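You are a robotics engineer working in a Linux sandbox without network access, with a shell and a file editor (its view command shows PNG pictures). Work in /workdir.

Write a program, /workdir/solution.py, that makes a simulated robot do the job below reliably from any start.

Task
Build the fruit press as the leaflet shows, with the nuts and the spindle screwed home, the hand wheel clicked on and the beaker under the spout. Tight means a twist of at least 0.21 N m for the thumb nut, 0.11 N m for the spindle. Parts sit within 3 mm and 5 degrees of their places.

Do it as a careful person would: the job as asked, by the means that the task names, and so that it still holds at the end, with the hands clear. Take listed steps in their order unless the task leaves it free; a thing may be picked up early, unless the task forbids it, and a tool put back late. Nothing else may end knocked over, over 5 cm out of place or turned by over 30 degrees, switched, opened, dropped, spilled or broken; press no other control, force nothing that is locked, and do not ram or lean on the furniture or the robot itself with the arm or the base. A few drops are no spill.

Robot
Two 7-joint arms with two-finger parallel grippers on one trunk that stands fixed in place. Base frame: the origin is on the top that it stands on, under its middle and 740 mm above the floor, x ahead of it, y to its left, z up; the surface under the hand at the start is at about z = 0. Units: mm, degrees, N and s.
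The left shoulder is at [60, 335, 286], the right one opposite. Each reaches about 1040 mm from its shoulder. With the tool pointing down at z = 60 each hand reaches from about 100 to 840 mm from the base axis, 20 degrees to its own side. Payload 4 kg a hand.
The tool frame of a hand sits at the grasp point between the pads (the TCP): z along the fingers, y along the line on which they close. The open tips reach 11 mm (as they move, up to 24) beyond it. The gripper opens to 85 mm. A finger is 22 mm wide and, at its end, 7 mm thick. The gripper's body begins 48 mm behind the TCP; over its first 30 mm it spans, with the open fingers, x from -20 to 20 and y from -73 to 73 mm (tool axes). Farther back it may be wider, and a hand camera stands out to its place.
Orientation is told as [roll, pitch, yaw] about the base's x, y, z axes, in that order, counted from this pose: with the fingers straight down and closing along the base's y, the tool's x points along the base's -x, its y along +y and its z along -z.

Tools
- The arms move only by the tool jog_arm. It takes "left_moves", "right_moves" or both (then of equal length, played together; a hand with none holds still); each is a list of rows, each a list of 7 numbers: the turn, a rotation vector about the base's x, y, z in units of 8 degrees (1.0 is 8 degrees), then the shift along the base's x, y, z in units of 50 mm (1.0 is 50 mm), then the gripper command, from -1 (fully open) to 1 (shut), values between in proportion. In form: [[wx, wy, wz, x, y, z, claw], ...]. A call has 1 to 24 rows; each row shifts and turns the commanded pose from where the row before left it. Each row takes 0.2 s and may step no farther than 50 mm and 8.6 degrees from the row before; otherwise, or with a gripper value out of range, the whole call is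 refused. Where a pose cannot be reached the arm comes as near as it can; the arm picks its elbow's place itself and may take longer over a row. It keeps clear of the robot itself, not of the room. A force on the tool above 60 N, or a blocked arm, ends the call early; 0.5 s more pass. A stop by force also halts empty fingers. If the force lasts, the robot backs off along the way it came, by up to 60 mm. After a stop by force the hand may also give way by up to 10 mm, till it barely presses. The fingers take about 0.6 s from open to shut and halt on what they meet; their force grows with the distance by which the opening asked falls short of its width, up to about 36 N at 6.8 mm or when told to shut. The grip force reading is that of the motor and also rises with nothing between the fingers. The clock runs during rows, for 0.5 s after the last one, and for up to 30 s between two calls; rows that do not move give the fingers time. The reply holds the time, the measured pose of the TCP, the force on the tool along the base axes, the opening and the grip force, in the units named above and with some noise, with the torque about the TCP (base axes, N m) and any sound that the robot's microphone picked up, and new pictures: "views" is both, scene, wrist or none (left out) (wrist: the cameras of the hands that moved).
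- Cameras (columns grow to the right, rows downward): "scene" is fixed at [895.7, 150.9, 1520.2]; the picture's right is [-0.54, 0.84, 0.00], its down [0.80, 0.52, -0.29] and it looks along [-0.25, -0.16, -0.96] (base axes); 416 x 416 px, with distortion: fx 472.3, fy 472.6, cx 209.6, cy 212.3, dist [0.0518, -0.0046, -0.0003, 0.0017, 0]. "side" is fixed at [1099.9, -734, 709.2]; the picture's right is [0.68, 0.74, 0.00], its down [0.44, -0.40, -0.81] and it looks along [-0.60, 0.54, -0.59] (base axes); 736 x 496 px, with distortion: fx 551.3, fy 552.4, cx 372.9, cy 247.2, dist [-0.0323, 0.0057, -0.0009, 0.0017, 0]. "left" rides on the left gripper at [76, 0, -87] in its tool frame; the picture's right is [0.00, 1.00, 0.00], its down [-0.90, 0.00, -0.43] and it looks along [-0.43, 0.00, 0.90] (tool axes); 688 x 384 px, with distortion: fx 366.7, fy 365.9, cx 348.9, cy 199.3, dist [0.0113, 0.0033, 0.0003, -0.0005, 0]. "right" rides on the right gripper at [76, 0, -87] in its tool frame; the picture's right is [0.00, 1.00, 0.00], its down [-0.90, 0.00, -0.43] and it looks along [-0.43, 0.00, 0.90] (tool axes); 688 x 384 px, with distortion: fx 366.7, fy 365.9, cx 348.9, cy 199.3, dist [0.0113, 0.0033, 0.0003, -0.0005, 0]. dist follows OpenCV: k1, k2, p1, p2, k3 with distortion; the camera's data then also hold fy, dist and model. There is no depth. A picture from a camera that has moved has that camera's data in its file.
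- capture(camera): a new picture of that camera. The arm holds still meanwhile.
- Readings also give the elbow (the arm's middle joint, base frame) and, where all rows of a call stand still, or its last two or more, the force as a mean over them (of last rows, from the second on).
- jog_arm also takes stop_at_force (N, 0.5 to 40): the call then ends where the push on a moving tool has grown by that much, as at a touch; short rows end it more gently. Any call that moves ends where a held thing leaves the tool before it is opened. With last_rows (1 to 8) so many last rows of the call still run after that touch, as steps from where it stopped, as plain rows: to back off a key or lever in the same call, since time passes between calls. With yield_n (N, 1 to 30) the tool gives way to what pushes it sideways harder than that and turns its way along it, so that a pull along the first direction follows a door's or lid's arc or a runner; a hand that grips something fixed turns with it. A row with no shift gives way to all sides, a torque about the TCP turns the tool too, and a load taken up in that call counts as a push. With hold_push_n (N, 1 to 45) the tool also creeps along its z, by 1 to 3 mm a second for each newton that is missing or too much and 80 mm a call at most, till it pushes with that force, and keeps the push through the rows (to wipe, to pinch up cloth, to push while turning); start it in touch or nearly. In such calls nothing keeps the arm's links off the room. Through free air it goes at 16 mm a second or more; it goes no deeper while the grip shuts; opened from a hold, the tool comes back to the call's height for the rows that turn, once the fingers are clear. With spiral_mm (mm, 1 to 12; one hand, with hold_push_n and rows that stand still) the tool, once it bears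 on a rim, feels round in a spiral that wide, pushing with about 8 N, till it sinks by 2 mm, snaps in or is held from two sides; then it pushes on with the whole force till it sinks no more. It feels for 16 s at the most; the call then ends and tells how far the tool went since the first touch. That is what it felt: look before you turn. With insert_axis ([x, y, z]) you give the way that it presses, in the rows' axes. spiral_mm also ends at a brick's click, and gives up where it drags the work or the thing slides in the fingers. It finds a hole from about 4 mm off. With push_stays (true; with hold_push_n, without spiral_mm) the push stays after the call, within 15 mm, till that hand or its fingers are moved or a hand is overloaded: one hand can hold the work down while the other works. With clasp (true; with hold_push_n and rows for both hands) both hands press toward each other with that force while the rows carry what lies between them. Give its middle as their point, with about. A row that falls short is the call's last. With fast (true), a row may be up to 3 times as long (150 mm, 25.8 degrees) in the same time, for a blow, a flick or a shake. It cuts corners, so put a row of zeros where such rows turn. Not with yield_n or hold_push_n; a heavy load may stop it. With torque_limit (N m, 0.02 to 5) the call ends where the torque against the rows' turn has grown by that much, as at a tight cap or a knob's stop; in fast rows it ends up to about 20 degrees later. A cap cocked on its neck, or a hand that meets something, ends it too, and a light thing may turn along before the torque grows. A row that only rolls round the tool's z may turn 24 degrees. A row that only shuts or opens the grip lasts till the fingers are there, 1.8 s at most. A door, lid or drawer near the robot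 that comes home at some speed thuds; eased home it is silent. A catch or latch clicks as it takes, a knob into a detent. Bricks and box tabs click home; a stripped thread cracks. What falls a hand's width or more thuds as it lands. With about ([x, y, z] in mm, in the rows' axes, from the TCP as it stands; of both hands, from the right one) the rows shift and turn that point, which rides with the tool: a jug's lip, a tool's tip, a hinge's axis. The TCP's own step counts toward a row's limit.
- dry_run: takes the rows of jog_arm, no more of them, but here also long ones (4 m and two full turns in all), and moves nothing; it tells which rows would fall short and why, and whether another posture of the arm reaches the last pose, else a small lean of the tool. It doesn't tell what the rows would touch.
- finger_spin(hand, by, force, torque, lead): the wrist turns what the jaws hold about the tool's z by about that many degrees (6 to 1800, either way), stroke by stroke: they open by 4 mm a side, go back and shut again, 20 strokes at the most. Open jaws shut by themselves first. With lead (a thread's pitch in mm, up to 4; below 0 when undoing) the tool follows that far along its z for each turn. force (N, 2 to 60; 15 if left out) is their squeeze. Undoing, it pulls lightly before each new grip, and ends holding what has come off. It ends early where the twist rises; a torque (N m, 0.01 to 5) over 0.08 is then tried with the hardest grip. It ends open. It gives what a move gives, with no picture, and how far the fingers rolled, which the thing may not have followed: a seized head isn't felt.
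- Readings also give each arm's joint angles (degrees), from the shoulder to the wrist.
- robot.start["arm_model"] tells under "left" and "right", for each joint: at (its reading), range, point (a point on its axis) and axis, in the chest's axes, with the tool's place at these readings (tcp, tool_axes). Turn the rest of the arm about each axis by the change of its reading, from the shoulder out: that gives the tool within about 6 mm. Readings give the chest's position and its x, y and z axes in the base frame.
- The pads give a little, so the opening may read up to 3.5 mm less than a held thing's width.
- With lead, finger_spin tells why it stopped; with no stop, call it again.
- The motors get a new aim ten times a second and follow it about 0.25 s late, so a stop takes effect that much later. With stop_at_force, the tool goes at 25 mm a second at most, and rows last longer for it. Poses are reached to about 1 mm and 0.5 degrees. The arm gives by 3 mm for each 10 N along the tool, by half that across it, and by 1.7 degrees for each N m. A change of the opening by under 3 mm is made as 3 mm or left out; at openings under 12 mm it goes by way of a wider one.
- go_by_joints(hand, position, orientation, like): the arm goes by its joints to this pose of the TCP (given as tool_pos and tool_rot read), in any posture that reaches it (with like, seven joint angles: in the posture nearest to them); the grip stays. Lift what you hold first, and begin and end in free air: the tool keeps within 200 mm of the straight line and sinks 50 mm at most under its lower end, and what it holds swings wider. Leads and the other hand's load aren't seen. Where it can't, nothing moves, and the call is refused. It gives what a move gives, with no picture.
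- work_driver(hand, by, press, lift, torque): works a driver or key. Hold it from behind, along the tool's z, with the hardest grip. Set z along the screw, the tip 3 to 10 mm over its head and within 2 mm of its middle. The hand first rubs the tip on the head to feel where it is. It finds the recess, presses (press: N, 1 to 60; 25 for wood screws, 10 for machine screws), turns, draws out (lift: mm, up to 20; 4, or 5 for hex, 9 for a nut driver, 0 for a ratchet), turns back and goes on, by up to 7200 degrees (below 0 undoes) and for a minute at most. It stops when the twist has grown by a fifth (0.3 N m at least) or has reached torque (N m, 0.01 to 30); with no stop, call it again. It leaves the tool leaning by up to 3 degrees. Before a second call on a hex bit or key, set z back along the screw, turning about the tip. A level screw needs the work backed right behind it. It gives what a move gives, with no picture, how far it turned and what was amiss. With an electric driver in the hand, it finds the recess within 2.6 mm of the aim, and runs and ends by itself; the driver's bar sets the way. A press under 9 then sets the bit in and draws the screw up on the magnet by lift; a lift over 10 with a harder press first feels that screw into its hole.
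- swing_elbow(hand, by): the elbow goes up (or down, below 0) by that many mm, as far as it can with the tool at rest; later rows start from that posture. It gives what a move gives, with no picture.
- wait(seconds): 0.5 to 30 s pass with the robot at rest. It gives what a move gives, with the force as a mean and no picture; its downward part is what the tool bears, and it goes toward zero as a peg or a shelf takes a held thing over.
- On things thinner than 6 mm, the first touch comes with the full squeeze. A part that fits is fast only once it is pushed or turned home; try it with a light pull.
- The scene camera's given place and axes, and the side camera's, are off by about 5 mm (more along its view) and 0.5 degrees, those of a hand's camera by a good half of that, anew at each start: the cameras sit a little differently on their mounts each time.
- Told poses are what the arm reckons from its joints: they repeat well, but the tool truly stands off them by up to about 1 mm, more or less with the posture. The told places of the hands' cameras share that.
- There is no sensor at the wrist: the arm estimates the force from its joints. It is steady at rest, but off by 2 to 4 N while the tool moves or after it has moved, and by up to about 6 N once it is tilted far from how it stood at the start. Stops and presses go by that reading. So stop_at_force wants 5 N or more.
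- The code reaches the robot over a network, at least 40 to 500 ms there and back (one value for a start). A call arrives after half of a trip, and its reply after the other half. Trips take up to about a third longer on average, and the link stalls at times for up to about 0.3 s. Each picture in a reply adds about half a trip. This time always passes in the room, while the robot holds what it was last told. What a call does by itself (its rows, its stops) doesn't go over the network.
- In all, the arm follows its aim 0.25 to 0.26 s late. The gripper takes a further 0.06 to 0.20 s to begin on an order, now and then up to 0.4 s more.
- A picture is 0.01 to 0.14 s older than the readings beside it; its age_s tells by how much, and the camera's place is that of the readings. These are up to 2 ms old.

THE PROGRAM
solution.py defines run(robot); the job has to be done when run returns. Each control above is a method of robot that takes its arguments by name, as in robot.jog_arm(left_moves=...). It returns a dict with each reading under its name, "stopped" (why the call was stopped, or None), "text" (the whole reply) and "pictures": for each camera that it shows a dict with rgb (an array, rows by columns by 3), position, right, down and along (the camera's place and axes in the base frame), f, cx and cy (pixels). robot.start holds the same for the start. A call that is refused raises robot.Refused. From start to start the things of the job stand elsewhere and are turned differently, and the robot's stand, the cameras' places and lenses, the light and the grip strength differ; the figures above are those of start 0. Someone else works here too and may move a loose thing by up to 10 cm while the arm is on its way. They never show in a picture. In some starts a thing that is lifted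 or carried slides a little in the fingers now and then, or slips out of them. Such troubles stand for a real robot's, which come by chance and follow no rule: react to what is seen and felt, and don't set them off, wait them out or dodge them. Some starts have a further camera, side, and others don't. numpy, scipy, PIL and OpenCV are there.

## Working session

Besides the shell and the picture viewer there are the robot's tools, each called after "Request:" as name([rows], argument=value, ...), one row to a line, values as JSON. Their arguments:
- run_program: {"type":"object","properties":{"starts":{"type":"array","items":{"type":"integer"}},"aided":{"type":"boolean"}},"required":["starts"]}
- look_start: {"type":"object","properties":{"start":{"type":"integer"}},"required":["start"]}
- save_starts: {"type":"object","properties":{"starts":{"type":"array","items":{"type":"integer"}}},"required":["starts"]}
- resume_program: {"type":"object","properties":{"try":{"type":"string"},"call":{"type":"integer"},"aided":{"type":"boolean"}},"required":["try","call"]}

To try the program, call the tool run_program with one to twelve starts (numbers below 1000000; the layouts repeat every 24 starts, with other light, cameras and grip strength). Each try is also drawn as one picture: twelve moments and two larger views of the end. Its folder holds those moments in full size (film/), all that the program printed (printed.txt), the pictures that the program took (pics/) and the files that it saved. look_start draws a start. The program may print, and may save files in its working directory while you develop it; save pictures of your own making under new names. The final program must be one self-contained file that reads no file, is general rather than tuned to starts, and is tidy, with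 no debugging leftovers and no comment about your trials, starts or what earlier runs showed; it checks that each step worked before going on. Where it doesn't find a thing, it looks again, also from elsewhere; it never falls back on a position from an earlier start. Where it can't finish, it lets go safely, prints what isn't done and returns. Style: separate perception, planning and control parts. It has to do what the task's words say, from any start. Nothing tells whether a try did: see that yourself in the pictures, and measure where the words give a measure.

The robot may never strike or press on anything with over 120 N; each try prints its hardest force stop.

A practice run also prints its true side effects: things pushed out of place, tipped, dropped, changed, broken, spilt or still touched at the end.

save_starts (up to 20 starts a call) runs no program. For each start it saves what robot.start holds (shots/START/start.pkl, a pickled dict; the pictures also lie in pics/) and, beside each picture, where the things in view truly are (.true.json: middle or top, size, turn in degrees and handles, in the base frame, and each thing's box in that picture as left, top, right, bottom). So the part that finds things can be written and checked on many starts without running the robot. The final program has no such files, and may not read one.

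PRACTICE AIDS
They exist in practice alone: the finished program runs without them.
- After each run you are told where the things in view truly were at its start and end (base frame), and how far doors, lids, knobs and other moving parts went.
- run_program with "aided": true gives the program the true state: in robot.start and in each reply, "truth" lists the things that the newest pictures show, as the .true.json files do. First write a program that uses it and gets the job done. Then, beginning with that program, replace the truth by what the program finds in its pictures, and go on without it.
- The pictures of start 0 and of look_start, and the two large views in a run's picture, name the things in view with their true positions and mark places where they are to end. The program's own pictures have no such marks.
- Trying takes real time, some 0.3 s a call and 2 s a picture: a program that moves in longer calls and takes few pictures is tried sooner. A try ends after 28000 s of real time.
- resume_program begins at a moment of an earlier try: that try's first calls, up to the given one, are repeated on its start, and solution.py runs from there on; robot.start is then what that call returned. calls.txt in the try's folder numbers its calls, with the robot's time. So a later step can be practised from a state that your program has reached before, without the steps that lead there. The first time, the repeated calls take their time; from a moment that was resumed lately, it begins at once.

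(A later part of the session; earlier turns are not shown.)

```bash
cd /workdir/dev; cat src/00* src/10_geometry.py src/20_kit.py
```

```text
"""Builds the fruit press that the leaflet shows.

The file has six parts: geometry, the kit, perception, planning, control and the job.
Lengths are in mm, angles in degrees and forces in N. A pose is a 4 x 4 matrix.
"""
from collections import Counter, defaultdict
from dataclasses import dataclass, replace
from functools import cached_property, lru_cache
from itertools import islice, product

import cv2
import numpy as np
from scipy.ndimage import gaussian_filter
from scipy.optimize import least_squares
from scipy.spatial import ConvexHull, cKDTree
from scipy.spatial.transform import Rotation


# ======================================================================================
# Geometry
# ======================================================================================

inverse = np.linalg.inv
norm = np.linalg.norm
UP, DOWN = np.array([0.0, 0.0, 1.0]), np.array([0.0, 0.0, -1.0])


def shift(x=0.0, y=0.0, z=0.0):
    pose = np.eye(4)
    pose[:3, 3] = x, y, z
    return pose


def turn(x=0.0, y=0.0, z=0.0):
    """The pose that turns by a rotation vector."""
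    pose = np.eye(4)
    pose[:3, :3] = Rotation.from_rotvec([x, y, z], degrees=True).as_matrix()
    return pose


def nudge(amounts):
    """The pose made of three shifts and a rotation vector."""
    return shift(*amounts[:3]) @ turn(*amounts[3:])


def moved(pose, points):
    return np.asarray(points) @ pose[:3, :3].T + pose[:3, 3]


def step_between(start, end):
    """The shift and the rotation vector, in the outer axes, that lead from one pose to another."""
    rotation = Rotation.from_matrix(end[:3, :3] @ start[:3, :3].T)
    return end[:3, 3] - start[:3, 3], rotation.as_rotvec(degrees=True)


def blend(start, end, share):
    offset, rotation = step_between(start, end)
    pose = turn(*rotation * share) @ start
    pose[:3, 3] = start[:3, 3] + offset * share
    return pose


def bearing(vector):
    return np.degrees(np.arctan2(vector[1], vector[0]))


def heading(pose):
    return bearing(pose[:3, 0])


def angle_between(a, b):
    return np.degrees(np.arctan2(norm(np.cross(a, b)), np.dot(a, b)))


def wrapped(angle, period=360.0):
    return (angle + period / 2) % period - period / 2


def unit(vectors):
    return vectors / np.maximum(norm(vectors, axis=-1, keepdims=True), 1e-9)


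def ramp(values, zero, one):
    return np.clip((values - zero) / (one - zero), 0.0, 1.0)


def disc(radius, x=0.0, y=0.0, sides=24):
    angles = (np.arange(sides) + 0.5) * 2 * np.pi / sides
    corner = radius * 3 / (2 + np.cos(np.pi / sides))
    return np.c_[x + corner * np.cos(angles), y + corner * np.sin(angles)]


def oblong(x0, x1, y0, y1):
    return np.array([[x0, y0], [x1, y0], [x1, y1], [x0, y1]], float)


def spun(outline, angle):
    return outline @ turn(z=angle)[:2, :2].T


def along_lines(starts, ends, step, short=0.0):
    """Evenly spaced points on straight lines, with the direction and the length each stands for.

    A short line is taken for a piece of an arc and gets its middle only.
    """
    lengths = norm(ends - starts, axis=1)
    counts = np.where(lengths > max(short, step), np.round(lengths / step), 1).astype(int)
    line = np.repeat(np.arange(len(starts)), counts)
    share = np.concatenate([(np.arange(n) + 0.5) / n for n in counts])
    spans = (ends - starts)[line]
    return starts[line] + spans * share[:, None], unit(spans), (lengths / counts)[line]


class Solid:
    """A convex body lofted through (outline, height) levels, less the holes cut into it."""

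    def __init__(self, material, *levels, holes=()):
        self.material = material
        self.holes = holes
        self.rings = np.array([np.c_[outline, np.full(len(outline), z)] for outline, z in levels])
        corners = self.rings.reshape(-1, 3)
        planes = np.unique(ConvexHull(corners).equations.round(5), axis=0)
        self.normals, self.offsets = planes[:, :3], planes[:, 3]
        self.middle = (corners.min(0) + corners.max(0)) / 2
        self.radius = norm(corners - self.middle, axis=1).max()

    def distance(self, points):
        """About how far points lie outside the body; negative inside."""
        distance = (points @ self.normals.T + self.offsets).max(1)
        for hole in self.holes:
            sides = np.abs(hole.normals[:, 2]) < 0.99
            heights = hole.rings[:, 0, 2]
            within = (points[:, 2] > heights.min() - 1e-3) & (points[:, 2] < heights.max() + 1e-3)
            room = -(points @ hole.normals[sides].T + hole.offsets[sides]).max(1)
            distance = np.where(within, np.maximum(distance, room), distance)
        return distance

    def _span(self, origin, directions):
        rates = directions @ self.normals.T
        rates[np.abs(rates) < 1e-9] = 1e-9
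        depths = -(self.normals @ origin + self.offsets) / rates
        entries, exits = np.where(rates < 0, depths, -np.inf), np.where(rates > 0, depths, np.inf)
        return (entries.max(1), exits.min(1),
                self.normals[entries.argmax(1)], self.normals[exits.argmin(1)])

    def cast(self, origin, directions):
        """How far along each ray the body begins (infinite for a miss), and its normal there."""
        depth, end, normal, _ = self._span(origin, directions)
        for hole in self.holes:
            enter, leave, _, wall = hole._span(origin, directions)
            through = (enter < depth + 1e-2) & (leave > depth)
            depth = np.where(through, leave, depth)
            normal = np.where(through[:, None], -wall, normal)
        return np.where((depth < end - 1e-2) & (depth > 0), depth, np.inf), normal

    def lines(self):
        """Starts and ends of the edges of the body and of its holes."""
        starts = [self.rings.reshape(-1, 3), self.rings[:-1].reshape(-1, 3)]
        ends = [np.roll(self.rings, -1, axis=1).reshape(-1, 3), self.rings[1:].reshape(-1, 3)]
        for hole in self.holes:
            first, last = hole.lines()
            starts.append(first)
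            ends.append(last)
        return np.vstack(starts), np.vstack(ends)

    def skin(self, step):
        """Points all over the surface."""
        rings = [along_lines(ring, np.roll(ring, -1, axis=0), step)[0] for ring in self.rings]
        for lower, upper in zip(self.rings, self.rings[1:]):
            count = int(np.ceil((upper[0, 2] - lower[0, 2]) / step))
            for share in np.arange(1, count) / count:
                ring = lower + (upper - lower) * share
                rings.append(along_lines(ring, np.roll(ring, -1, axis=0), step)[0])
        for ring in self.rings[[0, -1]]:
            xs, ys = (np.arange(low + step / 2, high, step)
                      for low, high in zip(ring.min(0)[:2], ring.max(0)[:2]))
            rings.append(np.array([[x, y, ring[0, 2]] for x in xs for y in ys]).reshape(-1, 3))
        points = np.vstack(rings + [hole.skin(step) for hole in self.holes])
        return points[np.abs(self.distance(points)) < 0.01]


def prism(material, outline, bottom, top, holes=()):
    return Solid(material, (outline, bottom), (outline, top), holes=holes)


def bore(outline, bottom, top):
    return prism(None, outline, bottom, top)


class Shape:
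    """The solids that make up one rigid thing."""

    def __init__(self, *solids):
        self.solids = solids

    def distance(self, points):
        return np.min([solid.distance(points) for solid in self.solids], axis=0)

    @cached_property
    def edges(self):
        starts, ends = (np.vstack(part) for part in zip(*(s.lines() for s in self.solids)))
        return along_lines(starts, ends, 2.5, 8.6)

    @cached_property
    def skin(self):
        points = np.vstack([solid.skin(4.0) for solid in self.solids])
        return points[self.distance(points) > -0.01]

    @cached_property
    def corners(self):
        points = np.vstack([solid.rings.reshape(-1, 3) for solid in self.solids])
        return points[ConvexHull(points).vertices]

    @cached_property
    def middle(self):
        return (self.corners.min(0) + self.corners.max(0)) / 2

    @cached_property
    def size(self):
        return np.ptp(self.corners, axis=0)

    @cached_property
    def radius(self):
        return norm(self.corners - self.middle, axis=1).max()

    def normals(self, points):
        return unit(np.transpose([self.distance(points + step) - self.distance(points - step) for step in np.eye(3) / 2]))

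    def lying(self, tilt):
        """The pose in which it touches the table, tilted about its y, with its middle over the origin."""
        pose = turn(y=tilt) @ shift(*-self.middle)
        return shift(z=-moved(pose, self.corners)[:, 2].min()) @ pose

    def flipped(self, pose, axis):
        return pose @ shift(*self.middle) @ turn(*180 * np.eye(3)[axis]) @ shift(*-self.middle)

    def unlike(self, pose, other):
        """How far its surface at one pose stands out of its body at another."""
        return self.distance(moved(inverse(other) @ pose, self.skin[::5])).max()


@dataclass(eq=False)
class Thing:
    name: str
    shape: Shape
    pose: np.ndarray
    host: "Thing" = None    # what it stands in, if it is not on the table
    lift: float = 30.0      # how far it has to go straight up to be free
    built: "Seat" = None    # the leaflet's place for it, once it sits there
    lost: bool = False
    sought: bool = False    # since it was lost

    @property
    def tilt(self):
        return angle_between(self.pose[:3, 2], UP)

    @property
    def fallen(self):
        return self.tilt > 6

    @property
    def middle(self):
        return moved(self.pose, self.shape.middle)

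    @property
    def skin(self):
        return moved(self.pose, self.shape.skin)

    def distance(self, points):
        return self.shape.distance(moved(inverse(self.pose), points))

    def at(self, pose):
        return replace(self, pose=pose)


def frame_of(host):
    return host.pose if host else np.eye(4)


def carried(motion, things):
    return [thing.at(motion @ thing.pose) for thing in things]
# ======================================================================================
# The kit: the shapes of the parts and of the hand, and where the leaflet puts each part.
# A part's frame lies in the middle of its underside, z up. The base's x points to the spout.
# ======================================================================================

PLATE_TOP, SLOT_RADIUS, TENON = 90.0, 51.0, 14.0
ROD_OFFSET, ROD_TOP, STUD_TOP, BEAM_TOP = 102.0, 215.0, 246.0, 235.0
TONGUE_TOP = 12.0


def base_shape():
    slots = [bore(spun(oblong(45.3, 56.7, -12.7, 12.7), 45 * k), 88.5, 89.5) for k in range(8)]
    solids = [
        prism("enamel", oblong(-69.9, 69.9, -119.7, 119.7), 3, 8.5),
        prism("enamel", oblong(69.9, 137.8, -35.7, 35.7), 3, 8.5),
        prism("enamel", disc(78.1, sides=48), 68, 88, [bore(disc(74, sides=48), 76, 88)]),
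        prism("enamel", oblong(76, 101, -11, 11), 66, 82, [bore(oblong(70, 101, -7, 7), 74, 82)]),
        prism("enamel", disc(64.2, sides=48), 74, 88.5),
        prism("steel", disc(64.2, sides=48), 88.5, 89.5, slots),
    ]
    for y in (-ROD_OFFSET, ROD_OFFSET):
        post = oblong(-17, 17, y - 13.4, y + 13.4)
        solids += [
            Solid("enamel", (oblong(-55.5, 55.5, y - 13.4, y + 13.4), 8.5), (post, 52)),
            prism("enamel", post, 52, 87),
            prism("enamel", oblong(-14, 14, 0.8 * y - 8, 0.8 * y + 8), 60, 78),
            prism("steel", disc(7.95, 0, y), 87, ROD_TOP - 0.5),
            prism("steel", disc(3.9, 0, y, 16), ROD_TOP - 0.5, STUD_TOP - 2),
        ]
    return Shape(*solids)


def stave_shape():
    """A stave's round face looks along its x."""
    def section(radius):
        ys = np.linspace(-15.8, 15.8, 7)
        return np.vstack([np.c_[np.sqrt(radius ** 2 - ys ** 2) - SLOT_RADIUS, ys], [[-8.1, 15.8], [-8.1, -15.8]]])
    return Shape(prism("wood", oblong(-5, 5, -11.8, 11.8), 0, TENON),
                 prism("wood", section(58.9), TENON, 34), prism("wood", section(55.9), 34, 78),
                 Solid("wood", (section(52.9), 78), (section(52.9), 99.8), (section(51), 101.8)))


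def hoop_shape(material, inner, outer, height):
    ring = prism(material, disc(outer, sides=48), 0, height, [bore(disc(inner, sides=48), 0, height)])
    lug = oblong(outer - 1, outer + 20.4, -5.6, 5.6)
    return Shape(ring, *(prism(material, spun(lug, angle), 0.5, 14.7) for angle in (0, 180)))


def knob(material, radius, bottom, top, bevel, x=0.0, y=0.0, sides=24):
    """A round body with a bevelled upper rim."""
    return Solid(material, *((disc(r, x, y, sides), z) for r, z in
                             ((radius, bottom), (radius, top - bevel), (radius - bevel, top))))


def wheel_shape():
    lobes = [knob("black", 10.9, 18.8, 29, 2.4, *spun(np.array([17.9, 0]), 60 * k), 18) for k in range(6)]
    return Shape(prism("black", disc(12), 0, 18.8), knob("black", 25.4, 18.8, 29, 2.4), *lobes)


BASE = base_shape()
STAVE = stave_shape()
BLACK_HOOP = hoop_shape("black", 56.9, 61.3, 15.2)
BRASS_HOOP = hoop_shape("brass", 54.1, 58.2, 15.9)
PLUNGER = Shape(prism("wood", disc(41.7, sides=36), 0, 11.3), prism("wood", disc(13), 11.3, 96),
                knob("steel", 13.4, 96, 102, 1))
BEAM = Shape(prism("red", oblong(-15.8, 15.8, -116.7, 116.7), 0.3, 19.7,
                   [bore(disc(8.3), 0.3, 19.7)] + [bore(disc(4.4, 0, y, 16), 0.3, 19.7) for y in (-102, 102)]))
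NUT = Shape(prism("brass", disc(8.5), 0, 13.6), knob("brass", 14.55, 13.6, 24, 1.6))
SPINDLE = Shape(prism("steel", disc(7.3), 0.5, 43), knob("steel", 13.85, 43, 69.2, 1.2),
                knob("steel", 5, 69.2, 83.3, 1.5, sides=16))
WHEEL = wheel_shape()
BEAKER = Shape(Solid("brass", (disc(20.5), 0), (disc(23.7), 47.3),
                     holes=[Solid(None, (disc(19), 3), (disc(21.9), 47.3))]))
RACK = Shape(prism("pale", oblong(-45, 45, -105, 105), 0, 19,
                   [bore(oblong(x - 6, x + 6, -105, 105), 6, 19) for x in (-28, 28)]))
BLOCK = Shape(prism("pale", oblong(-30, 30, -30, 30), 0, 47.3, [bore(disc(8.5), 4.3, 47.3)]))
LEAFLET = Shape(Solid("paper", (oblong(-4, 0, -213, 213), 0), (oblong(-165, -161, -213, 213), 252)))


def tip_reach(opening):
    """How far the finger tips reach beyond the tool's frame."""
    return 24.5 - 13.5 * (opening / 85) ** 2


@lru_cache(maxsize=None)
def hand_shape(opening):
    """The gripper with its camera and wrist, in the tool's frame."""
    half, tip = opening / 2, tip_reach(opening)
    solids = [
        prism("hand", oblong(-20, 20, -42, 42), -100, -48),
        prism("hand", disc(38, sides=12), -150, -100),
        prism("hand", oblong(-55, -20, -17, 17), -120, -80),
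        prism("hand", oblong(-45, 88, -50, 50), -215, -150),
        prism("hand", disc(48, sides=12), -350, -215),
        prism("camera", oblong(30, 96, -45, 45), -150, -79),
    ]
    for side in (-1, 1):
        def across(x, inner, outer):
            return oblong(-x, x, *sorted([side * inner, side * outer]))
        knuckle = max(62.0, half + 31)
        solids += [
            Solid("hand", (across(11, half, half + 13), tip - 38), (across(11, half, half + 7), tip)),
            Solid("hand", (across(20, 12, knuckle), -66), (across(20, half + 2, half + 33), tip - 46),
                  (across(14, half + 6, half + 15), tip - 32)),
            Solid("hand", (across(20, 12, 42), -82), (across(20, 12, knuckle), -66)),
        ]
    return Shape(*solids)


FINGERS_DOWN = np.diag([1.0, -1.0, -1.0, 1.0])
CAMERA_IN_TOOL = shift(76, 0, -86) @ turn(y=-25.5) @ turn(z=90)


@dataclass(frozen=True, eq=False)
class Grasp:
    tool: np.ndarray        # the tool's pose in the part's frame
    point: tuple            # where the pads press, in the part's frame
    width: float
    spare: float            # how much wider the fingers stand before and after
    cost: float
    play: tuple             # how far the part may lie off, in the six freedoms of the tool
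    back: tuple = (0, 0, 1)     # the way by which the hand comes and goes, in the part's frame


def grasps(point, bearings, width, bite, spare, leans=(0,), cost=0.0, play=(1.5, 0.4, 2.5, 0.3, 0.6, 0.0)):
    """Grasps from above with the tips reaching `bite` past a point, leaning about the closing line."""
    return [Grasp(shift(*point) @ turn(z=angle) @ turn(y=lean) @ FINGERS_DOWN @ shift(z=bite - tip_reach(width)),
                  point, width, spare, cost + abs(lean) / 15, play)
            for angle, lean in product(bearings, leans)]


def both_ways(*leans):
    return (0, *leans, *(-lean for lean in leans))


@dataclass(frozen=True)
class Handle:
    """A straight stretch of a part by which it can be pinched however it lies."""
    start: tuple
    end: tuple
    width: float
    across: tuple = None    # the line on which the fingers close; None if the stretch is round


def shaft(bottom, top, width):
    return Handle((0, 0, bottom), (0, 0, top), width)


@dataclass(frozen=True, eq=False)
class Kind:
    shape: Shape
    period: float           # the turn after which it looks the same; 0 if it is round
    grasps: list = ()       # by which it is brought to its place
    handles: list = ()
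    tilts: tuple = (0,)     # the turns about its y under which it lies still on the table
    topples: tuple = ()     # further tilts at which it may be let go, each with the one that it falls to
    look: float = 70.0      # how far back from the grasp the hand looks at it
    reversible: bool = False    # whether it is the same upside down


def hoop_kind(shape, wall, thickness):
    lug = wall + thickness / 2
    rim = [turn(z=angle)[:3, 0] for angle in (45, 90, 135, 225, 270, 315)]
    return Kind(shape, 180, grasps((-lug - 14.7, 0, 10), (0,), 12, 6, 14, (-6, -12), play=(2, 0.4, 3, 0.5, 4, 0.6)),
                [Handle((side * (lug + 4), 0, 7.6), (side * (lug + 20), 0, 7.6), 12, (0, 1, 0)) for side in (-1, 1)]
                + [Handle(out * wall + UP, out * wall + 14 * UP, thickness, out) for out in rim],
                look=130, reversible=True)


STAVE_PLAY = 4, 0.4, 2.5, 0.4, 4, 0.6
KINDS = {
    "base": Kind(BASE, 360),
    "rack": Kind(RACK, 360),
    "block": Kind(BLOCK, 90),
    "stave": Kind(STAVE, 360, grasps((-3, 0, 92), (90, -90), 10, 10, 10, both_ways(6, 12, 16), 0, STAVE_PLAY)
                  + grasps((-3.5, 0, 91), (0, 180), 32, 9, 7, both_ways(10, 20, 30, 38), 1, STAVE_PLAY),
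                  [Handle((-2, 0, 18), (-4, 0, 99), 32, (0, 1, 0)), Handle((-3.1, 0, 80), (-3.1, 0, 99), 10, (1, 0, 0)),
                   Handle((-1.6, 0, 36), (-1.6, 0, 76), 13, (1, 0, 0))], (94, -90), look=65),
    "black hoop": hoop_kind(BLACK_HOOP, 59.1, 4.4),
    "brass hoop": hoop_kind(BRASS_HOOP, 56.2, 4.1),
    "plunger": Kind(PLUNGER, 0, grasps((0, 0, 88), (0,), 26, 10, 12, both_ways(10, 20, 30)),
                    [shaft(25, 100, 26)], (0, 108)),
    "beam": Kind(BEAM, 180, grasps((0, 0, 12), (90,), 32, 6, 14, both_ways(8, 16, 24), play=(3, 0.4, 2.5, 0.3, 2, 0.5)),
                 [Handle((0, -70, 10), (0, 70, 10), 32, (1, 0, 0))]
                 + [Handle((x, -70, 10), (x, 70, 10), 19.5, (0, 0, 1)) for x in (-11, 11)],
                 topples=((45, 0), (-45, 0)), look=150, reversible=True),
    "nut": Kind(NUT, 0, grasps((0, 0, 18), (0,), 29.5, 12, 12), [shaft(14, 23, 29.5), shaft(0.5, 13, 17)],
                (0, 66, 90, 180)),
    "spindle": Kind(SPINDLE, 0, grasps((0, 0, 56), (0,), 28, 8, 12), [shaft(44, 68, 28), shaft(70, 82, 10)], (83, 90)),
    "wheel": Kind(WHEEL, 60, grasps((0, 0, 22), (0,), 57.5, 13, 14, play=(1.5, 0.4, 2.5, 0.3, 0.6, 2)),
                  [shaft(19, 27.5, 57.5), shaft(0.5, 18, 24)], (0, 48, 180), ((78, 48),)),
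    "beaker": Kind(BEAKER, 0, grasps((4, 0, 37), (0,), 45, 10, 12, (13, 17, 21, 25)), [shaft(12, 42, 44)], (0, 86, 180)),
}


@dataclass(frozen=True, eq=False)
class Seat:
    name: str               # of the part that belongs there
    pose: np.ndarray        # in the frame of its host
    entry: float            # how far above the seat the part first meets its host
    hover: float            # and how far above it the part is checked before it goes down
    period: float = 0.0     # the turn after which it takes the part as well, if that is not the part's own
    aside: float = 0.0      # from how far along the host's x it is slid in
    pitch: float = 0.0      # of its thread
    thread: float = 0.0     # the length that is screwed in
    torque: float = 0.0     # asked for at the end, in N m
    clicks: bool = False


HOLDERS = {"rack": [Seat("stave", shift(x, y, 6), 13, 32, 180) for x in (-28, 28) for y in (-78, -26, 26, 78)],
           "block": [Seat("spindle", shift(z=4.3), 43, 55)]}
STEPS = [
    *(Seat("stave", turn(z=45 * k) @ shift(SLOT_RADIUS, 0, PLATE_TOP - TENON), TENON, 114)
      for k in (6, 2, 0, 4, 1, 7, 3, 5)),
    Seat("black hoop", shift(z=110), 70, 100),
    Seat("brass hoop", shift(z=154), 26, 55),
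    Seat("plunger", shift(z=PLATE_TOP), 90, 115),
    Seat("beam", shift(z=ROD_TOP), 31, 65),
    *(Seat("nut", shift(0, y, BEAM_TOP), 11, 45, pitch=1.25, thread=7.5, torque=0.7)
      for y in (-ROD_OFFSET, ROD_OFFSET)),
    Seat("spindle", shift(z=BEAM_TOP - 43), 43, 75, pitch=1.5, thread=9, torque=0.4),
    Seat("wheel", shift(z=BEAM_TOP + 26) @ turn(z=30), 15, 60, clicks=True),
    Seat("beaker", shift(107, 0, TONGUE_TOP), 0, 25, aside=24),
]cat: 'src/00*': No such file or directory
```

```bash
cd /workdir/dev; sed -n 1,400p src/30_perception.py
```

```text
# ======================================================================================
# Perception: things are found by their colours and then placed exactly by their edges.
# ======================================================================================

class View:
    """A picture, freed of distortion, and the pose of its camera (x right, y down, z along)."""

    def __init__(self, picture, mount=None, hand=None):
        self.lens = np.array([[picture["f"], 0, picture["cx"]],
                              [0, picture.get("fy", picture["f"]), picture["cy"]], [0, 0, 1.0]])
        rgb = np.asarray(picture["rgb"], np.float32)
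        size = rgb.shape[1], rgb.shape[0]
        distortion = np.array(picture.get("dist", np.zeros(5)), float)
        maps = cv2.initUndistortRectifyMap(self.lens, distortion, None, self.lens, size, cv2.CV_32FC1)
        self.rgb = cv2.remap(rgb, *maps, cv2.INTER_CUBIC, borderMode=cv2.BORDER_REPLICATE).clip(0, 255)
        axes = np.array([picture["right"], picture["down"], picture["along"]], float).T
        self.told = shift(*picture["position"])
        self.told[:3, :3] = Rotation.from_matrix(axes).as_matrix()
        self.pose = self.told if mount is None else self.told @ mount
        self.doubt = 2.0 if mount is None else 0.0      # about the camera's height
        self.hand = hand

    def project(self, points):
        local = moved(inverse(self.pose), points)
        return (local / np.maximum(local[:, 2:], 1.0) @ self.lens.T)[:, :2]

    def rays(self, pixels):
        local = np.c_[pixels, np.ones(len(pixels))] @ inverse(self.lens).T
        return unit(local) @ self.pose[:3, :3].T

    def shows(self, points, border=3):
        pixels = self.project(points)
        ahead = (points - self.pose[:3, 3]) @ self.pose[:3, 2] > 20
        limit = np.array(self.rgb.shape[1::-1]) - 1 - border
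        return ahead & (pixels >= border).all(1) & (pixels <= limit).all(1)

    def cast(self, things, pixels):
        """For each pixel: the distance to the first surface, its normal and its material."""
        origin, directions = self.pose[:3, 3], self.rays(pixels)
        depth = origin[2] / np.maximum(-directions[:, 2], 1e-3)
        normal = np.tile([0.0, 0.0, 1.0], (len(pixels), 1))
        material = np.full(len(pixels), "table", object)
        for thing in list(things) + ([self.hand] if self.hand else []):
            eye, local = moved(inverse(thing.pose), origin), directions @ thing.pose[:3, :3]
            for solid in thing.shape.solids:
                toward = solid.middle - eye
                near = np.flatnonzero(toward @ toward - (local @ toward) ** 2 < solid.radius ** 2)
                if len(near) and solid.material != "camera":
                    distance, facing = solid.cast(eye, local[near])
                    first = distance < depth[near]
                    hit = near[first]
                    depth[hit], material[hit] = distance[first], solid.material
                    normal[hit] = facing[first] @ thing.pose[:3, :3].T
        return depth, normal, material


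# How red, warm, rich in colour, dark and unlike the bluish table each material looks.
LOOKS = {"table": (0, 0, 0, 0, 0), "hand": (0, 0, 0, 0, 0), "steel": (0, 0, 0, 0, 0.6),
         "black": (0, 0, 0, 0.4, 0.6), "red": (1, 0, 0, 0, 0.6), "enamel": (1, 0, 0, 0, 0.6),
         "pale": (0, 1, 0, 0, 0.6), "paper": (0, 1, 0, 0, 0.6),
         "wood": (0, 1, 1, 0, 0.6), "brass": (0, 1, 1, 0, 0.6)}


def looks_of(materials):
    return np.array([LOOKS[material] for material in materials], float).reshape(-1, 5)


def traits(rgb):
    """The looks of some colours."""
    red, green, blue = np.moveaxis(rgb + 6, -1, 0)
    rosy, sunny = (red - green) / (red + green), (green - blue) / (green + blue)
    redness = ramp(rosy - 0.45 * sunny, 0.06, 0.22)
    warmth, richness = ramp(rosy + sunny, -0.03, 0.12), ramp(sunny, 0.12, 0.45)
    return np.stack([redness, warmth * (1 - redness), richness * (1 - redness),
                     -np.log(red + green + blue), ramp(rosy, -0.09, 0.07)], -1)


def sample(image, pixels):
    pixels = pixels.astype(np.float32)
    return cv2.remap(image, pixels[..., 0], pixels[..., 1], cv2.INTER_LINEAR,
                     borderMode=cv2.BORDER_REPLICATE)


class Outline:
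    """The edges of some things that a view should show, and the picture's edges across them."""

    STEP = 0.5

    def __init__(self, view, things, others, reach):
        self.view = view
        self._choose(things, list(things) + list(others))
        self.offsets = np.arange(-reach, reach + 0.1, self.STEP)
        self.peaks = self.fine = np.zeros((0, len(self.offsets)))
        if len(self.points):
            self._measure(reach)

    def _choose(self, things, scene):
        view = self.view
        points = np.vstack([moved(t.pose, t.shape.edges[0]) for t in things])
        spans = np.vstack([t.shape.edges[1] @ t.pose[:3, :3].T * t.shape.edges[2][:, None] for t in things])
        inside = view.shows(points)
        points, spans = points[inside], spans[inside]
        pixels = view.project(points)
        run = view.project(points + spans) - pixels
        across = unit(run) @ [[0, 1], [-1, 0]]
        (depth_a, normal_a, side_a), (depth_b, normal_b, side_b) = (
            view.cast(scene, pixels + offset * across) for offset in (-0.03, 0.03))
        visible = np.abs(np.minimum(depth_a, depth_b) - norm(points - view.pose[:3, 3], axis=1)) < 1.5
        sharp = (np.abs(depth_a - depth_b) > 4) | ((normal_a * normal_b).sum(1) < 0.8)
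        keep = np.flatnonzero(visible & ((side_a != side_b) | sharp & (side_a != "enamel")))
        for offset in (-3, 3):
            keep = keep[view.cast(scene, pixels[keep] + offset * across[keep])[2] != "hand"]
        self.points, self.pixels, self.across = points[keep], pixels[keep], across[keep]
        self.contrast = looks_of(side_b[keep]) - looks_of(side_a[keep])
        self.weights = np.minimum(norm(run[keep], axis=1) / 3, 1.5)
        self.weights *= np.where(self.contrast.any(1), 1.0, 0.5)
        self.contrast[self.contrast[:, 1] == 0, 2] = 0      # in the shade, pale wood looks rich too

    def _measure(self, reach):
        offsets = np.arange(-reach - 2, reach + 2.1, self.STEP)
        line = self.pixels[:, None] + offsets[:, None] * self.across[:, None]
        along = (self.across @ [[0, 1], [-1, 0]])[:, None]
        colours = np.mean([sample(self.view.rgb, line + side * along) for side in (-1, 0, 1)], axis=0)
        slope = norm(colours[:, 5:-1] - colours[:, 1:-5], axis=2)
        before, here, after = slope[:, :-2], slope[:, 1:-1], slope[:, 2:]
        change = traits(colours[:, 8:]) - traits(colours[:, :-8])
        size = (self.contrast ** 2).sum(1)[:, None]
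        agreement = np.einsum("nsk,nk->ns", change, self.contrast) / np.maximum(size, 1)
        agreement = np.where(size > 0, np.interp(agreement, [-0.1, 0.0, 0.3], [0.0, 0.25, 1.0]), 1.0)
        glare = ramp(np.maximum(colours[:, 8:, 1], colours[:, :-8, 1]), 235, 250)
        agreement = np.maximum(agreement, 0.8 * glare)
        self.peaks = np.where((here >= before) & (here > after), ramp(here, 7, 35) * agreement, 0.0)
        bend = np.minimum(before - 2 * here + after, -1e-6)
        self.fine = self.offsets + self.STEP * np.clip((before - after) / (2 * bend), -0.5, 0.5)

    def rates(self, frame):
        """Pixels across each edge for each mm and degree that the things move in a frame."""
        camera = self.view.pose
        local = moved(inverse(camera), self.points)
        flat = self.across * np.diag(self.view.lens)[:2] / local[:, 2:]
        pull = np.c_[flat, -(flat * local[:, :2]).sum(1) / local[:, 2]] @ camera[:3, :3].T
        twist = np.radians(np.cross(self.points - frame[:3, 3], pull))
        return np.c_[pull @ frame[:3, :3], twist @ frame[:3, :3]]

    def score(self, shifts, blur):
        """How well the picture backs the edges under each column of shifts."""
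        backing = self.peaks.copy()
        for lag in range(1, int(2.5 * blur / self.STEP) + 1):
            faded = self.peaks * np.exp(-0.5 * (lag * self.STEP / blur) ** 2)
            backing[:, lag:] = np.maximum(backing[:, lag:], faded[:, :-lag])
            backing[:, :-lag] = np.maximum(backing[:, :-lag], faded[:, lag:])
        backing[:, [0, -1]] = 0
        columns = np.clip((shifts - self.offsets[0]) / self.STEP + 0.5, 0, len(self.offsets) - 1)
        return self.weights @ np.take_along_axis(backing, columns.astype(int), axis=1)

    def matches(self, shifts, blur):
        """Where the picture's edge lies across each edge, and how far that is to be trusted."""
        backing = self.peaks * np.exp(-0.5 * ((self.fine - shifts[:, None]) / blur) ** 2)
        best = np.arange(len(backing)), backing.argmax(1)
        return self.fine[best], backing[best] * self.weights


@dataclass
class Fit:
    motion: np.ndarray      # takes the expected poses to the found ones
    support: float          # the share of the expected edges that the pictures show
    extent: float           # how much edge was to be seen

    @property
    def weight(self):
        """How much more edge speaks for the fit than against it."""
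        return (self.support - 0.4) * self.extent


def fit(views, things, others, frame, spread):
    """Moves things together, about a frame and within a spread of its six freedoms, onto their edges."""
    spread = np.array(spread, float)
    chance = np.random.default_rng(0)
    found = np.zeros(6)
    for scale in (1.0, 0.35, 0.0, 0.0):
        motion = frame @ nudge(found) @ inverse(frame)
        placed = carried(motion, things)
        sway = scale * (spread[:3].max() + np.radians(spread[3:].max()) * things[0].shape.radius)
        outlines = []
        for view in views:
            pixels_per_mm = view.lens[0, 0] / norm(placed[0].middle - view.pose[:3, 3])
            outlines.append(Outline(view, placed, others, int(min(4 + 2.5 * sway * pixels_per_mm, 40))))
        extent = sum(outline.weights.sum() for outline in outlines)
        if extent < 3:
            return Fit(np.eye(4), 0.0, extent)
        rates = [outline.rates(motion @ frame) * spread for outline in outlines]
        prior = found / np.maximum(spread, 1e-9)
        step = np.zeros(6)
        for width, blur in [(1.0, 1.6), (0.4, 1.1), (0.15, 0.8)] if scale else []:
            scans = np.kron(np.eye(6)[spread > 0], np.linspace(-2.5, 2.5, 101)[:, None])
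            trials = step + np.vstack([chance.normal(size=(1200, 6)) * width * 1.2, scans]) * scale
            merit = sum(o.score(r @ trials.T, blur) for o, r in zip(outlines, rates)) / extent
            step = trials[np.argmax(merit - 0.005 * ((prior + trials) ** 2).sum(1))]
        for blur in (1.2, 1.0, 0.8, 0.8):
            normal, pull, backing = np.eye(6), -prior, 0.0
            for outline, rate in zip(outlines, rates):
                offsets, trust = outline.matches(rate @ step, blur)
                normal = normal + rate.T @ (rate * trust[:, None])
                pull = pull + rate.T @ (offsets * trust)
                backing += trust.sum()
            step = np.linalg.solve(normal, pull)
        found = found + step * spread
    return Fit(frame @ nudge(found) @ inverse(frame), backing / extent, extent)


def colour_of(material):
    """The trait that tells a material from the table, or None."""
    return next((trait for trait in (0, 1, 3) if LOOKS[material][trait]), None)


class Evidence:
    """What a view shows outside the known things: traits of colour, and edges by their direction."""

    DIRECTIONS = 8

    def __init__(self, view, known):
        self.view = view
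        height, width = view.rgb.shape[:2]
        grid = np.stack(np.meshgrid(np.arange(2, width, 4), np.arange(2, height, 4)), -1)
        free = (view.cast(known, grid.reshape(-1, 2))[2] == "table").reshape(grid.shape[:2])
        free = cv2.resize(cv2.erode(free.astype(np.uint8), np.ones((2, 2))), (width, height))
        smooth = cv2.GaussianBlur(view.rgb, (0, 0), 0.8)
        seen = traits(smooth)
        dark = seen[..., 3] - np.percentile(seen[..., 3], 30)
        seen[..., 3] = ramp(dark, 0.15, 0.9) * (1 - seen[..., [0, 2]].max(2))
        self.layers = [seen[..., trait] * free for trait in range(4)]
        right, down = (cv2.Sobel(smooth, -1, *order) / 8 for order in ((1, 0), (0, 1)))
        for angle in np.arange(self.DIRECTIONS) * np.pi / self.DIRECTIONS:
            x, y = unit(view.pose[:2, :2].T @ [np.cos(angle), np.sin(angle)]).astype(np.float32)
            slope = norm(x * right + y * down, axis=2) - norm(y * right - x * down, axis=2)
            self.layers.append(cv2.dilate(ramp(slope, 4, 20), np.ones((2, 2))) * free)

    def plan(self, layer, height, origin, cell, size):
        """A layer as a map of the level plane at some height."""
        plane = np.array([[cell, 0, origin[0]], [0, cell, origin[1]], [0, 0, height], [0, 0, 1]])
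        camera = self.view.lens @ inverse(self.view.pose)[:3]
        return cv2.warpPerspective(self.layers[layer].astype(np.float32), camera @ plane, size,
                                   flags=cv2.INTER_LINEAR | cv2.WARP_INVERSE_MAP)


def colour_probes(things, chance):
    """The trait of the things' main colour, points on them that have it, and points beside them."""
    trait = colour_of(things[0].shape.solids[0].material)
    skin = np.vstack([thing.skin for thing in things])
    cover = [moved(thing.pose, solid.skin(4.0)) for thing in things for solid in thing.shape.solids
             if colour_of(solid.material) != trait]
    if cover and trait is not None:
        cover = np.vstack(cover)
        gap, nearest = cKDTree(cover[:, :2]).query(skin[:, :2])
        skin = skin[(gap > 3) | (cover[nearest, 2] < skin[:, 2] - 5)]
    angles = chance.uniform(0, 2 * np.pi, len(skin))
    beside = skin + 9 * np.c_[np.cos(angles), np.sin(angles), np.zeros(len(skin))]
    beside = beside[cKDTree(skin[:, :2]).query(beside[:, :2])[0] > 5]
    return trait, chance.choice(skin, 80), chance.choice(beside, 40)


def edge_probes(things, chance):
    """Points on the edges that the things show from above, and the bearings across them."""
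    above = View({"rgb": np.zeros((400, 400, 3)), "position": [*things[0].middle[:2], 3000], "f": 3000,
                  "cx": 200, "cy": 200, "right": [1, 0, 0], "down": [0, -1, 0], "along": [0, 0, -1]})
    outline = Outline(above, things, [], 1)
    chosen = chance.choice(len(outline.points), 100, p=outline.weights / outline.weights.sum())
    return outline.points[chosen], -bearing(outline.across[chosen].T)


def sweep(evidence, things, area, period, count):
    """The likeliest motions that shift and turn some things together within an area (x0, x1, y0, y1)."""
    cell = 2.5
    chance = np.random.default_rng(0)
    middle = things[0].middle[:2]
    trait, inside, beside = colour_probes(things, chance)
    edges, bearings = edge_probes(things, chance)
    points = np.vstack([inside, beside, edges]) - [*middle, 0]
    share = 0.0 if trait is None else 0.4
    weights = np.r_[np.full(len(inside), share / len(inside)), np.full(len(beside), -0.8 * share / len(beside)),
                    np.full(len(edges), (1 - share) / len(edges))].astype(np.float32)
    heights = np.round(points[:, 2] / 3) * 3
    radius = norm(points[:, :2], axis=1).max()
    pad = int(radius / cell) + 2
    columns, rows = int((area[1] - area[0]) / cell), int((area[3] - area[2]) / cell)

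    @lru_cache(maxsize=None)
    def plan(layer, height):
        origin = area[0] - pad * cell, area[2] - pad * cell
        return evidence.plan(layer, height, origin, cell, (columns + 2 * pad, rows + 2 * pad))

    best, best_angle = np.zeros((rows, columns), np.float32), np.zeros((rows, columns))
    for angle in np.arange(0, period, np.degrees(6 / radius)) if period else [0]:
        total = np.zeros_like(best)
        corners = np.round(spun(points[:, :2], angle) / cell).astype(int) + pad
        directions = np.round((bearings + angle) / 180 * evidence.DIRECTIONS) % evidence.DIRECTIONS
        layers = np.r_[np.full(len(inside) + len(beside), trait or 0), 4 + directions].astype(int)
        for (column, row), layer, height, weight in zip(corners, layers, heights, weights):
            total += weight * plan(layer, height)[row:row + rows, column:column + columns]
        best_angle[total > best] = angle
        best = np.maximum(best, total)
    places = []
    while len(places) < count and best.max() > 0.15:
        row, column = np.unravel_index(best.argmax(), best.shape)
        place = shift(area[0] + column * cell, area[2] + row * cell) @ turn(z=best_angle[row, column])
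        places.append((float(best[row, column]), place @ shift(*-middle)))
        cv2.circle(best, (int(column), int(row)), int(max(15, radius / 4) / cell), 0, -1)
    return places


def centre_frame(thing):
    return shift(*thing.middle) @ turn(z=heading(thing.pose))


def slide_fit(view, things, others, sway, period):
    """Fits things that stand on the table, within a few times `sway` of where they are thought to be."""
    spin = min(np.degrees(2 * sway / things[0].shape.radius), 9) if period else 0
    found = fit([view], things, others, centre_frame(things[0]), (sway, sway, view.doubt, 0, 0, spin))
    found.motion[2, 3] = 0
    return found


def search(views, things, known, area, period):
    """The best match of things that stand together somewhere in an area: its merit and the motion there."""
    best = 0.0, None
    for view in views:
        for score, motion in sweep(Evidence(view, known), things, area, period, 3):
            if score < best[0] - 0.3:
                break
            found = slide_fit(view, carried(motion, things), known, 4, period)
            merit = (score + found.support) / 2
            if merit > best[0]:
                best = merit, found.motion @ motion
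    return best


TINTS = 48, 48, 24


def tint_of(colours):
    """The cell of each colour in a table of hues and brightnesses."""
    red, green, blue = np.moveaxis(colours + 8, -1, 0)
    shares = (ramp((red - green) / (red + green), -0.2, 0.6), ramp((green - blue) / (green + blue), -0.25, 0.8),
              ramp(np.log(red + green + blue), 3.5, 6.7))
    return np.ravel_multi_index([(share * (size - 1)).round().astype(int) for share, size in zip(shares, TINTS)], TINTS)


def colours_of(view, thing, others):
    """The colours in which a view shows a thing."""
    points = thing.skin[view.shows(thing.skin)]
    pixels = view.project(points)
    depth, normal, _ = view.cast([thing] + others, pixels)
    seen = (np.abs(depth - norm(points - view.pose[:3, 3], axis=1)) < 1) & ((normal * view.rays(pixels)).sum(1) < -0.3)
    return view.rgb[pixels[seen, 1].round().astype(int), pixels[seen, 0].round().astype(int)]


def palette_of(colours):
    """How common each tint is on a thing of some colours, in any shade and gloss."""
    chance = np.random.default_rng(0)
    colours = chance.choice(colours, 30000)
    shade, gloss = np.exp(chance.normal(-0.15, 0.35, (len(colours), 1))), chance.exponential(11, (len(colours), 1))
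    counts = np.bincount(tint_of(np.minimum(colours * shade + gloss, 255)), minlength=np.prod(TINTS))
    return gaussian_filter(counts.reshape(TINTS) / len(colours), (0.8, 0.8, 1.3), mode="nearest").ravel() + 2e-6


class Clues:
    """How much each pixel of a view, at half its size, looks like a stray part and unlike what should be there."""

    def __init__(self, view, palette, known):
        self.view = view
        self.colours = cv2.GaussianBlur(view.rgb, (0, 0), 0.7)[::2, ::2]
        size = self.colours.shape[:2]
        depth, _, material = view.cast(known, 2 * np.indices(size).reshape(2, -1).T[:, ::-1])
        self.depth, material = depth.reshape(size), material.reshape(size)
        self.table = self._table_top(material == "table")
        material[(material == "table") & ~self.table] = "floor"
        tints, self.odds = tint_of(self.colours), np.zeros(size)
        for name in set(material.ravel()):
            here = material == name
            self.odds[here] = np.log(palette[tints[here]] / palette_of(self.colours[here])[tints[here]])
        self.odds = np.clip(self.odds / 1.5, -1.2, 1)

    def _table_top(self, free):
        """The table is the one large, light and convex thing."""
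        light = self.colours[..., 2]
        top = cv2.erode((free & (light > 0.55 * np.percentile(light[free], 85))).astype(np.uint8), np.ones((5, 5)))
        _, labels, stats, _ = cv2.connectedComponentsWithStats(top)
        large = (top > 0) & (stats[labels, cv2.CC_STAT_AREA] > 0.1 * top.sum())
        outline = np.argwhere(large | ~free & (self.depth > 200))[:, ::-1]
        return cv2.dilate(cv2.fillConvexPoly(0 * top, cv2.convexHull(outline), 1), np.ones((5, 5))) > 0

    def at(self, points, layer):
        """A layer's values where the view shows some points, and whether it does show them."""
        local = moved(inverse(self.view.pose), points)
        pixels = (local / np.maximum(local[..., 2:], 1.0) @ self.view.lens[1::-1].T / 2 + 0.5).astype(int)
        index = np.ravel_multi_index(np.moveaxis(pixels, -1, 0), layer.shape, mode="clip")
        shown = ((pixels > 0) & (pixels < layer.shape)).all(-1)
        shown &= norm(local, axis=-1) < self.depth.ravel()[index] + 4
        return layer.ravel()[index] * shown, shown
```

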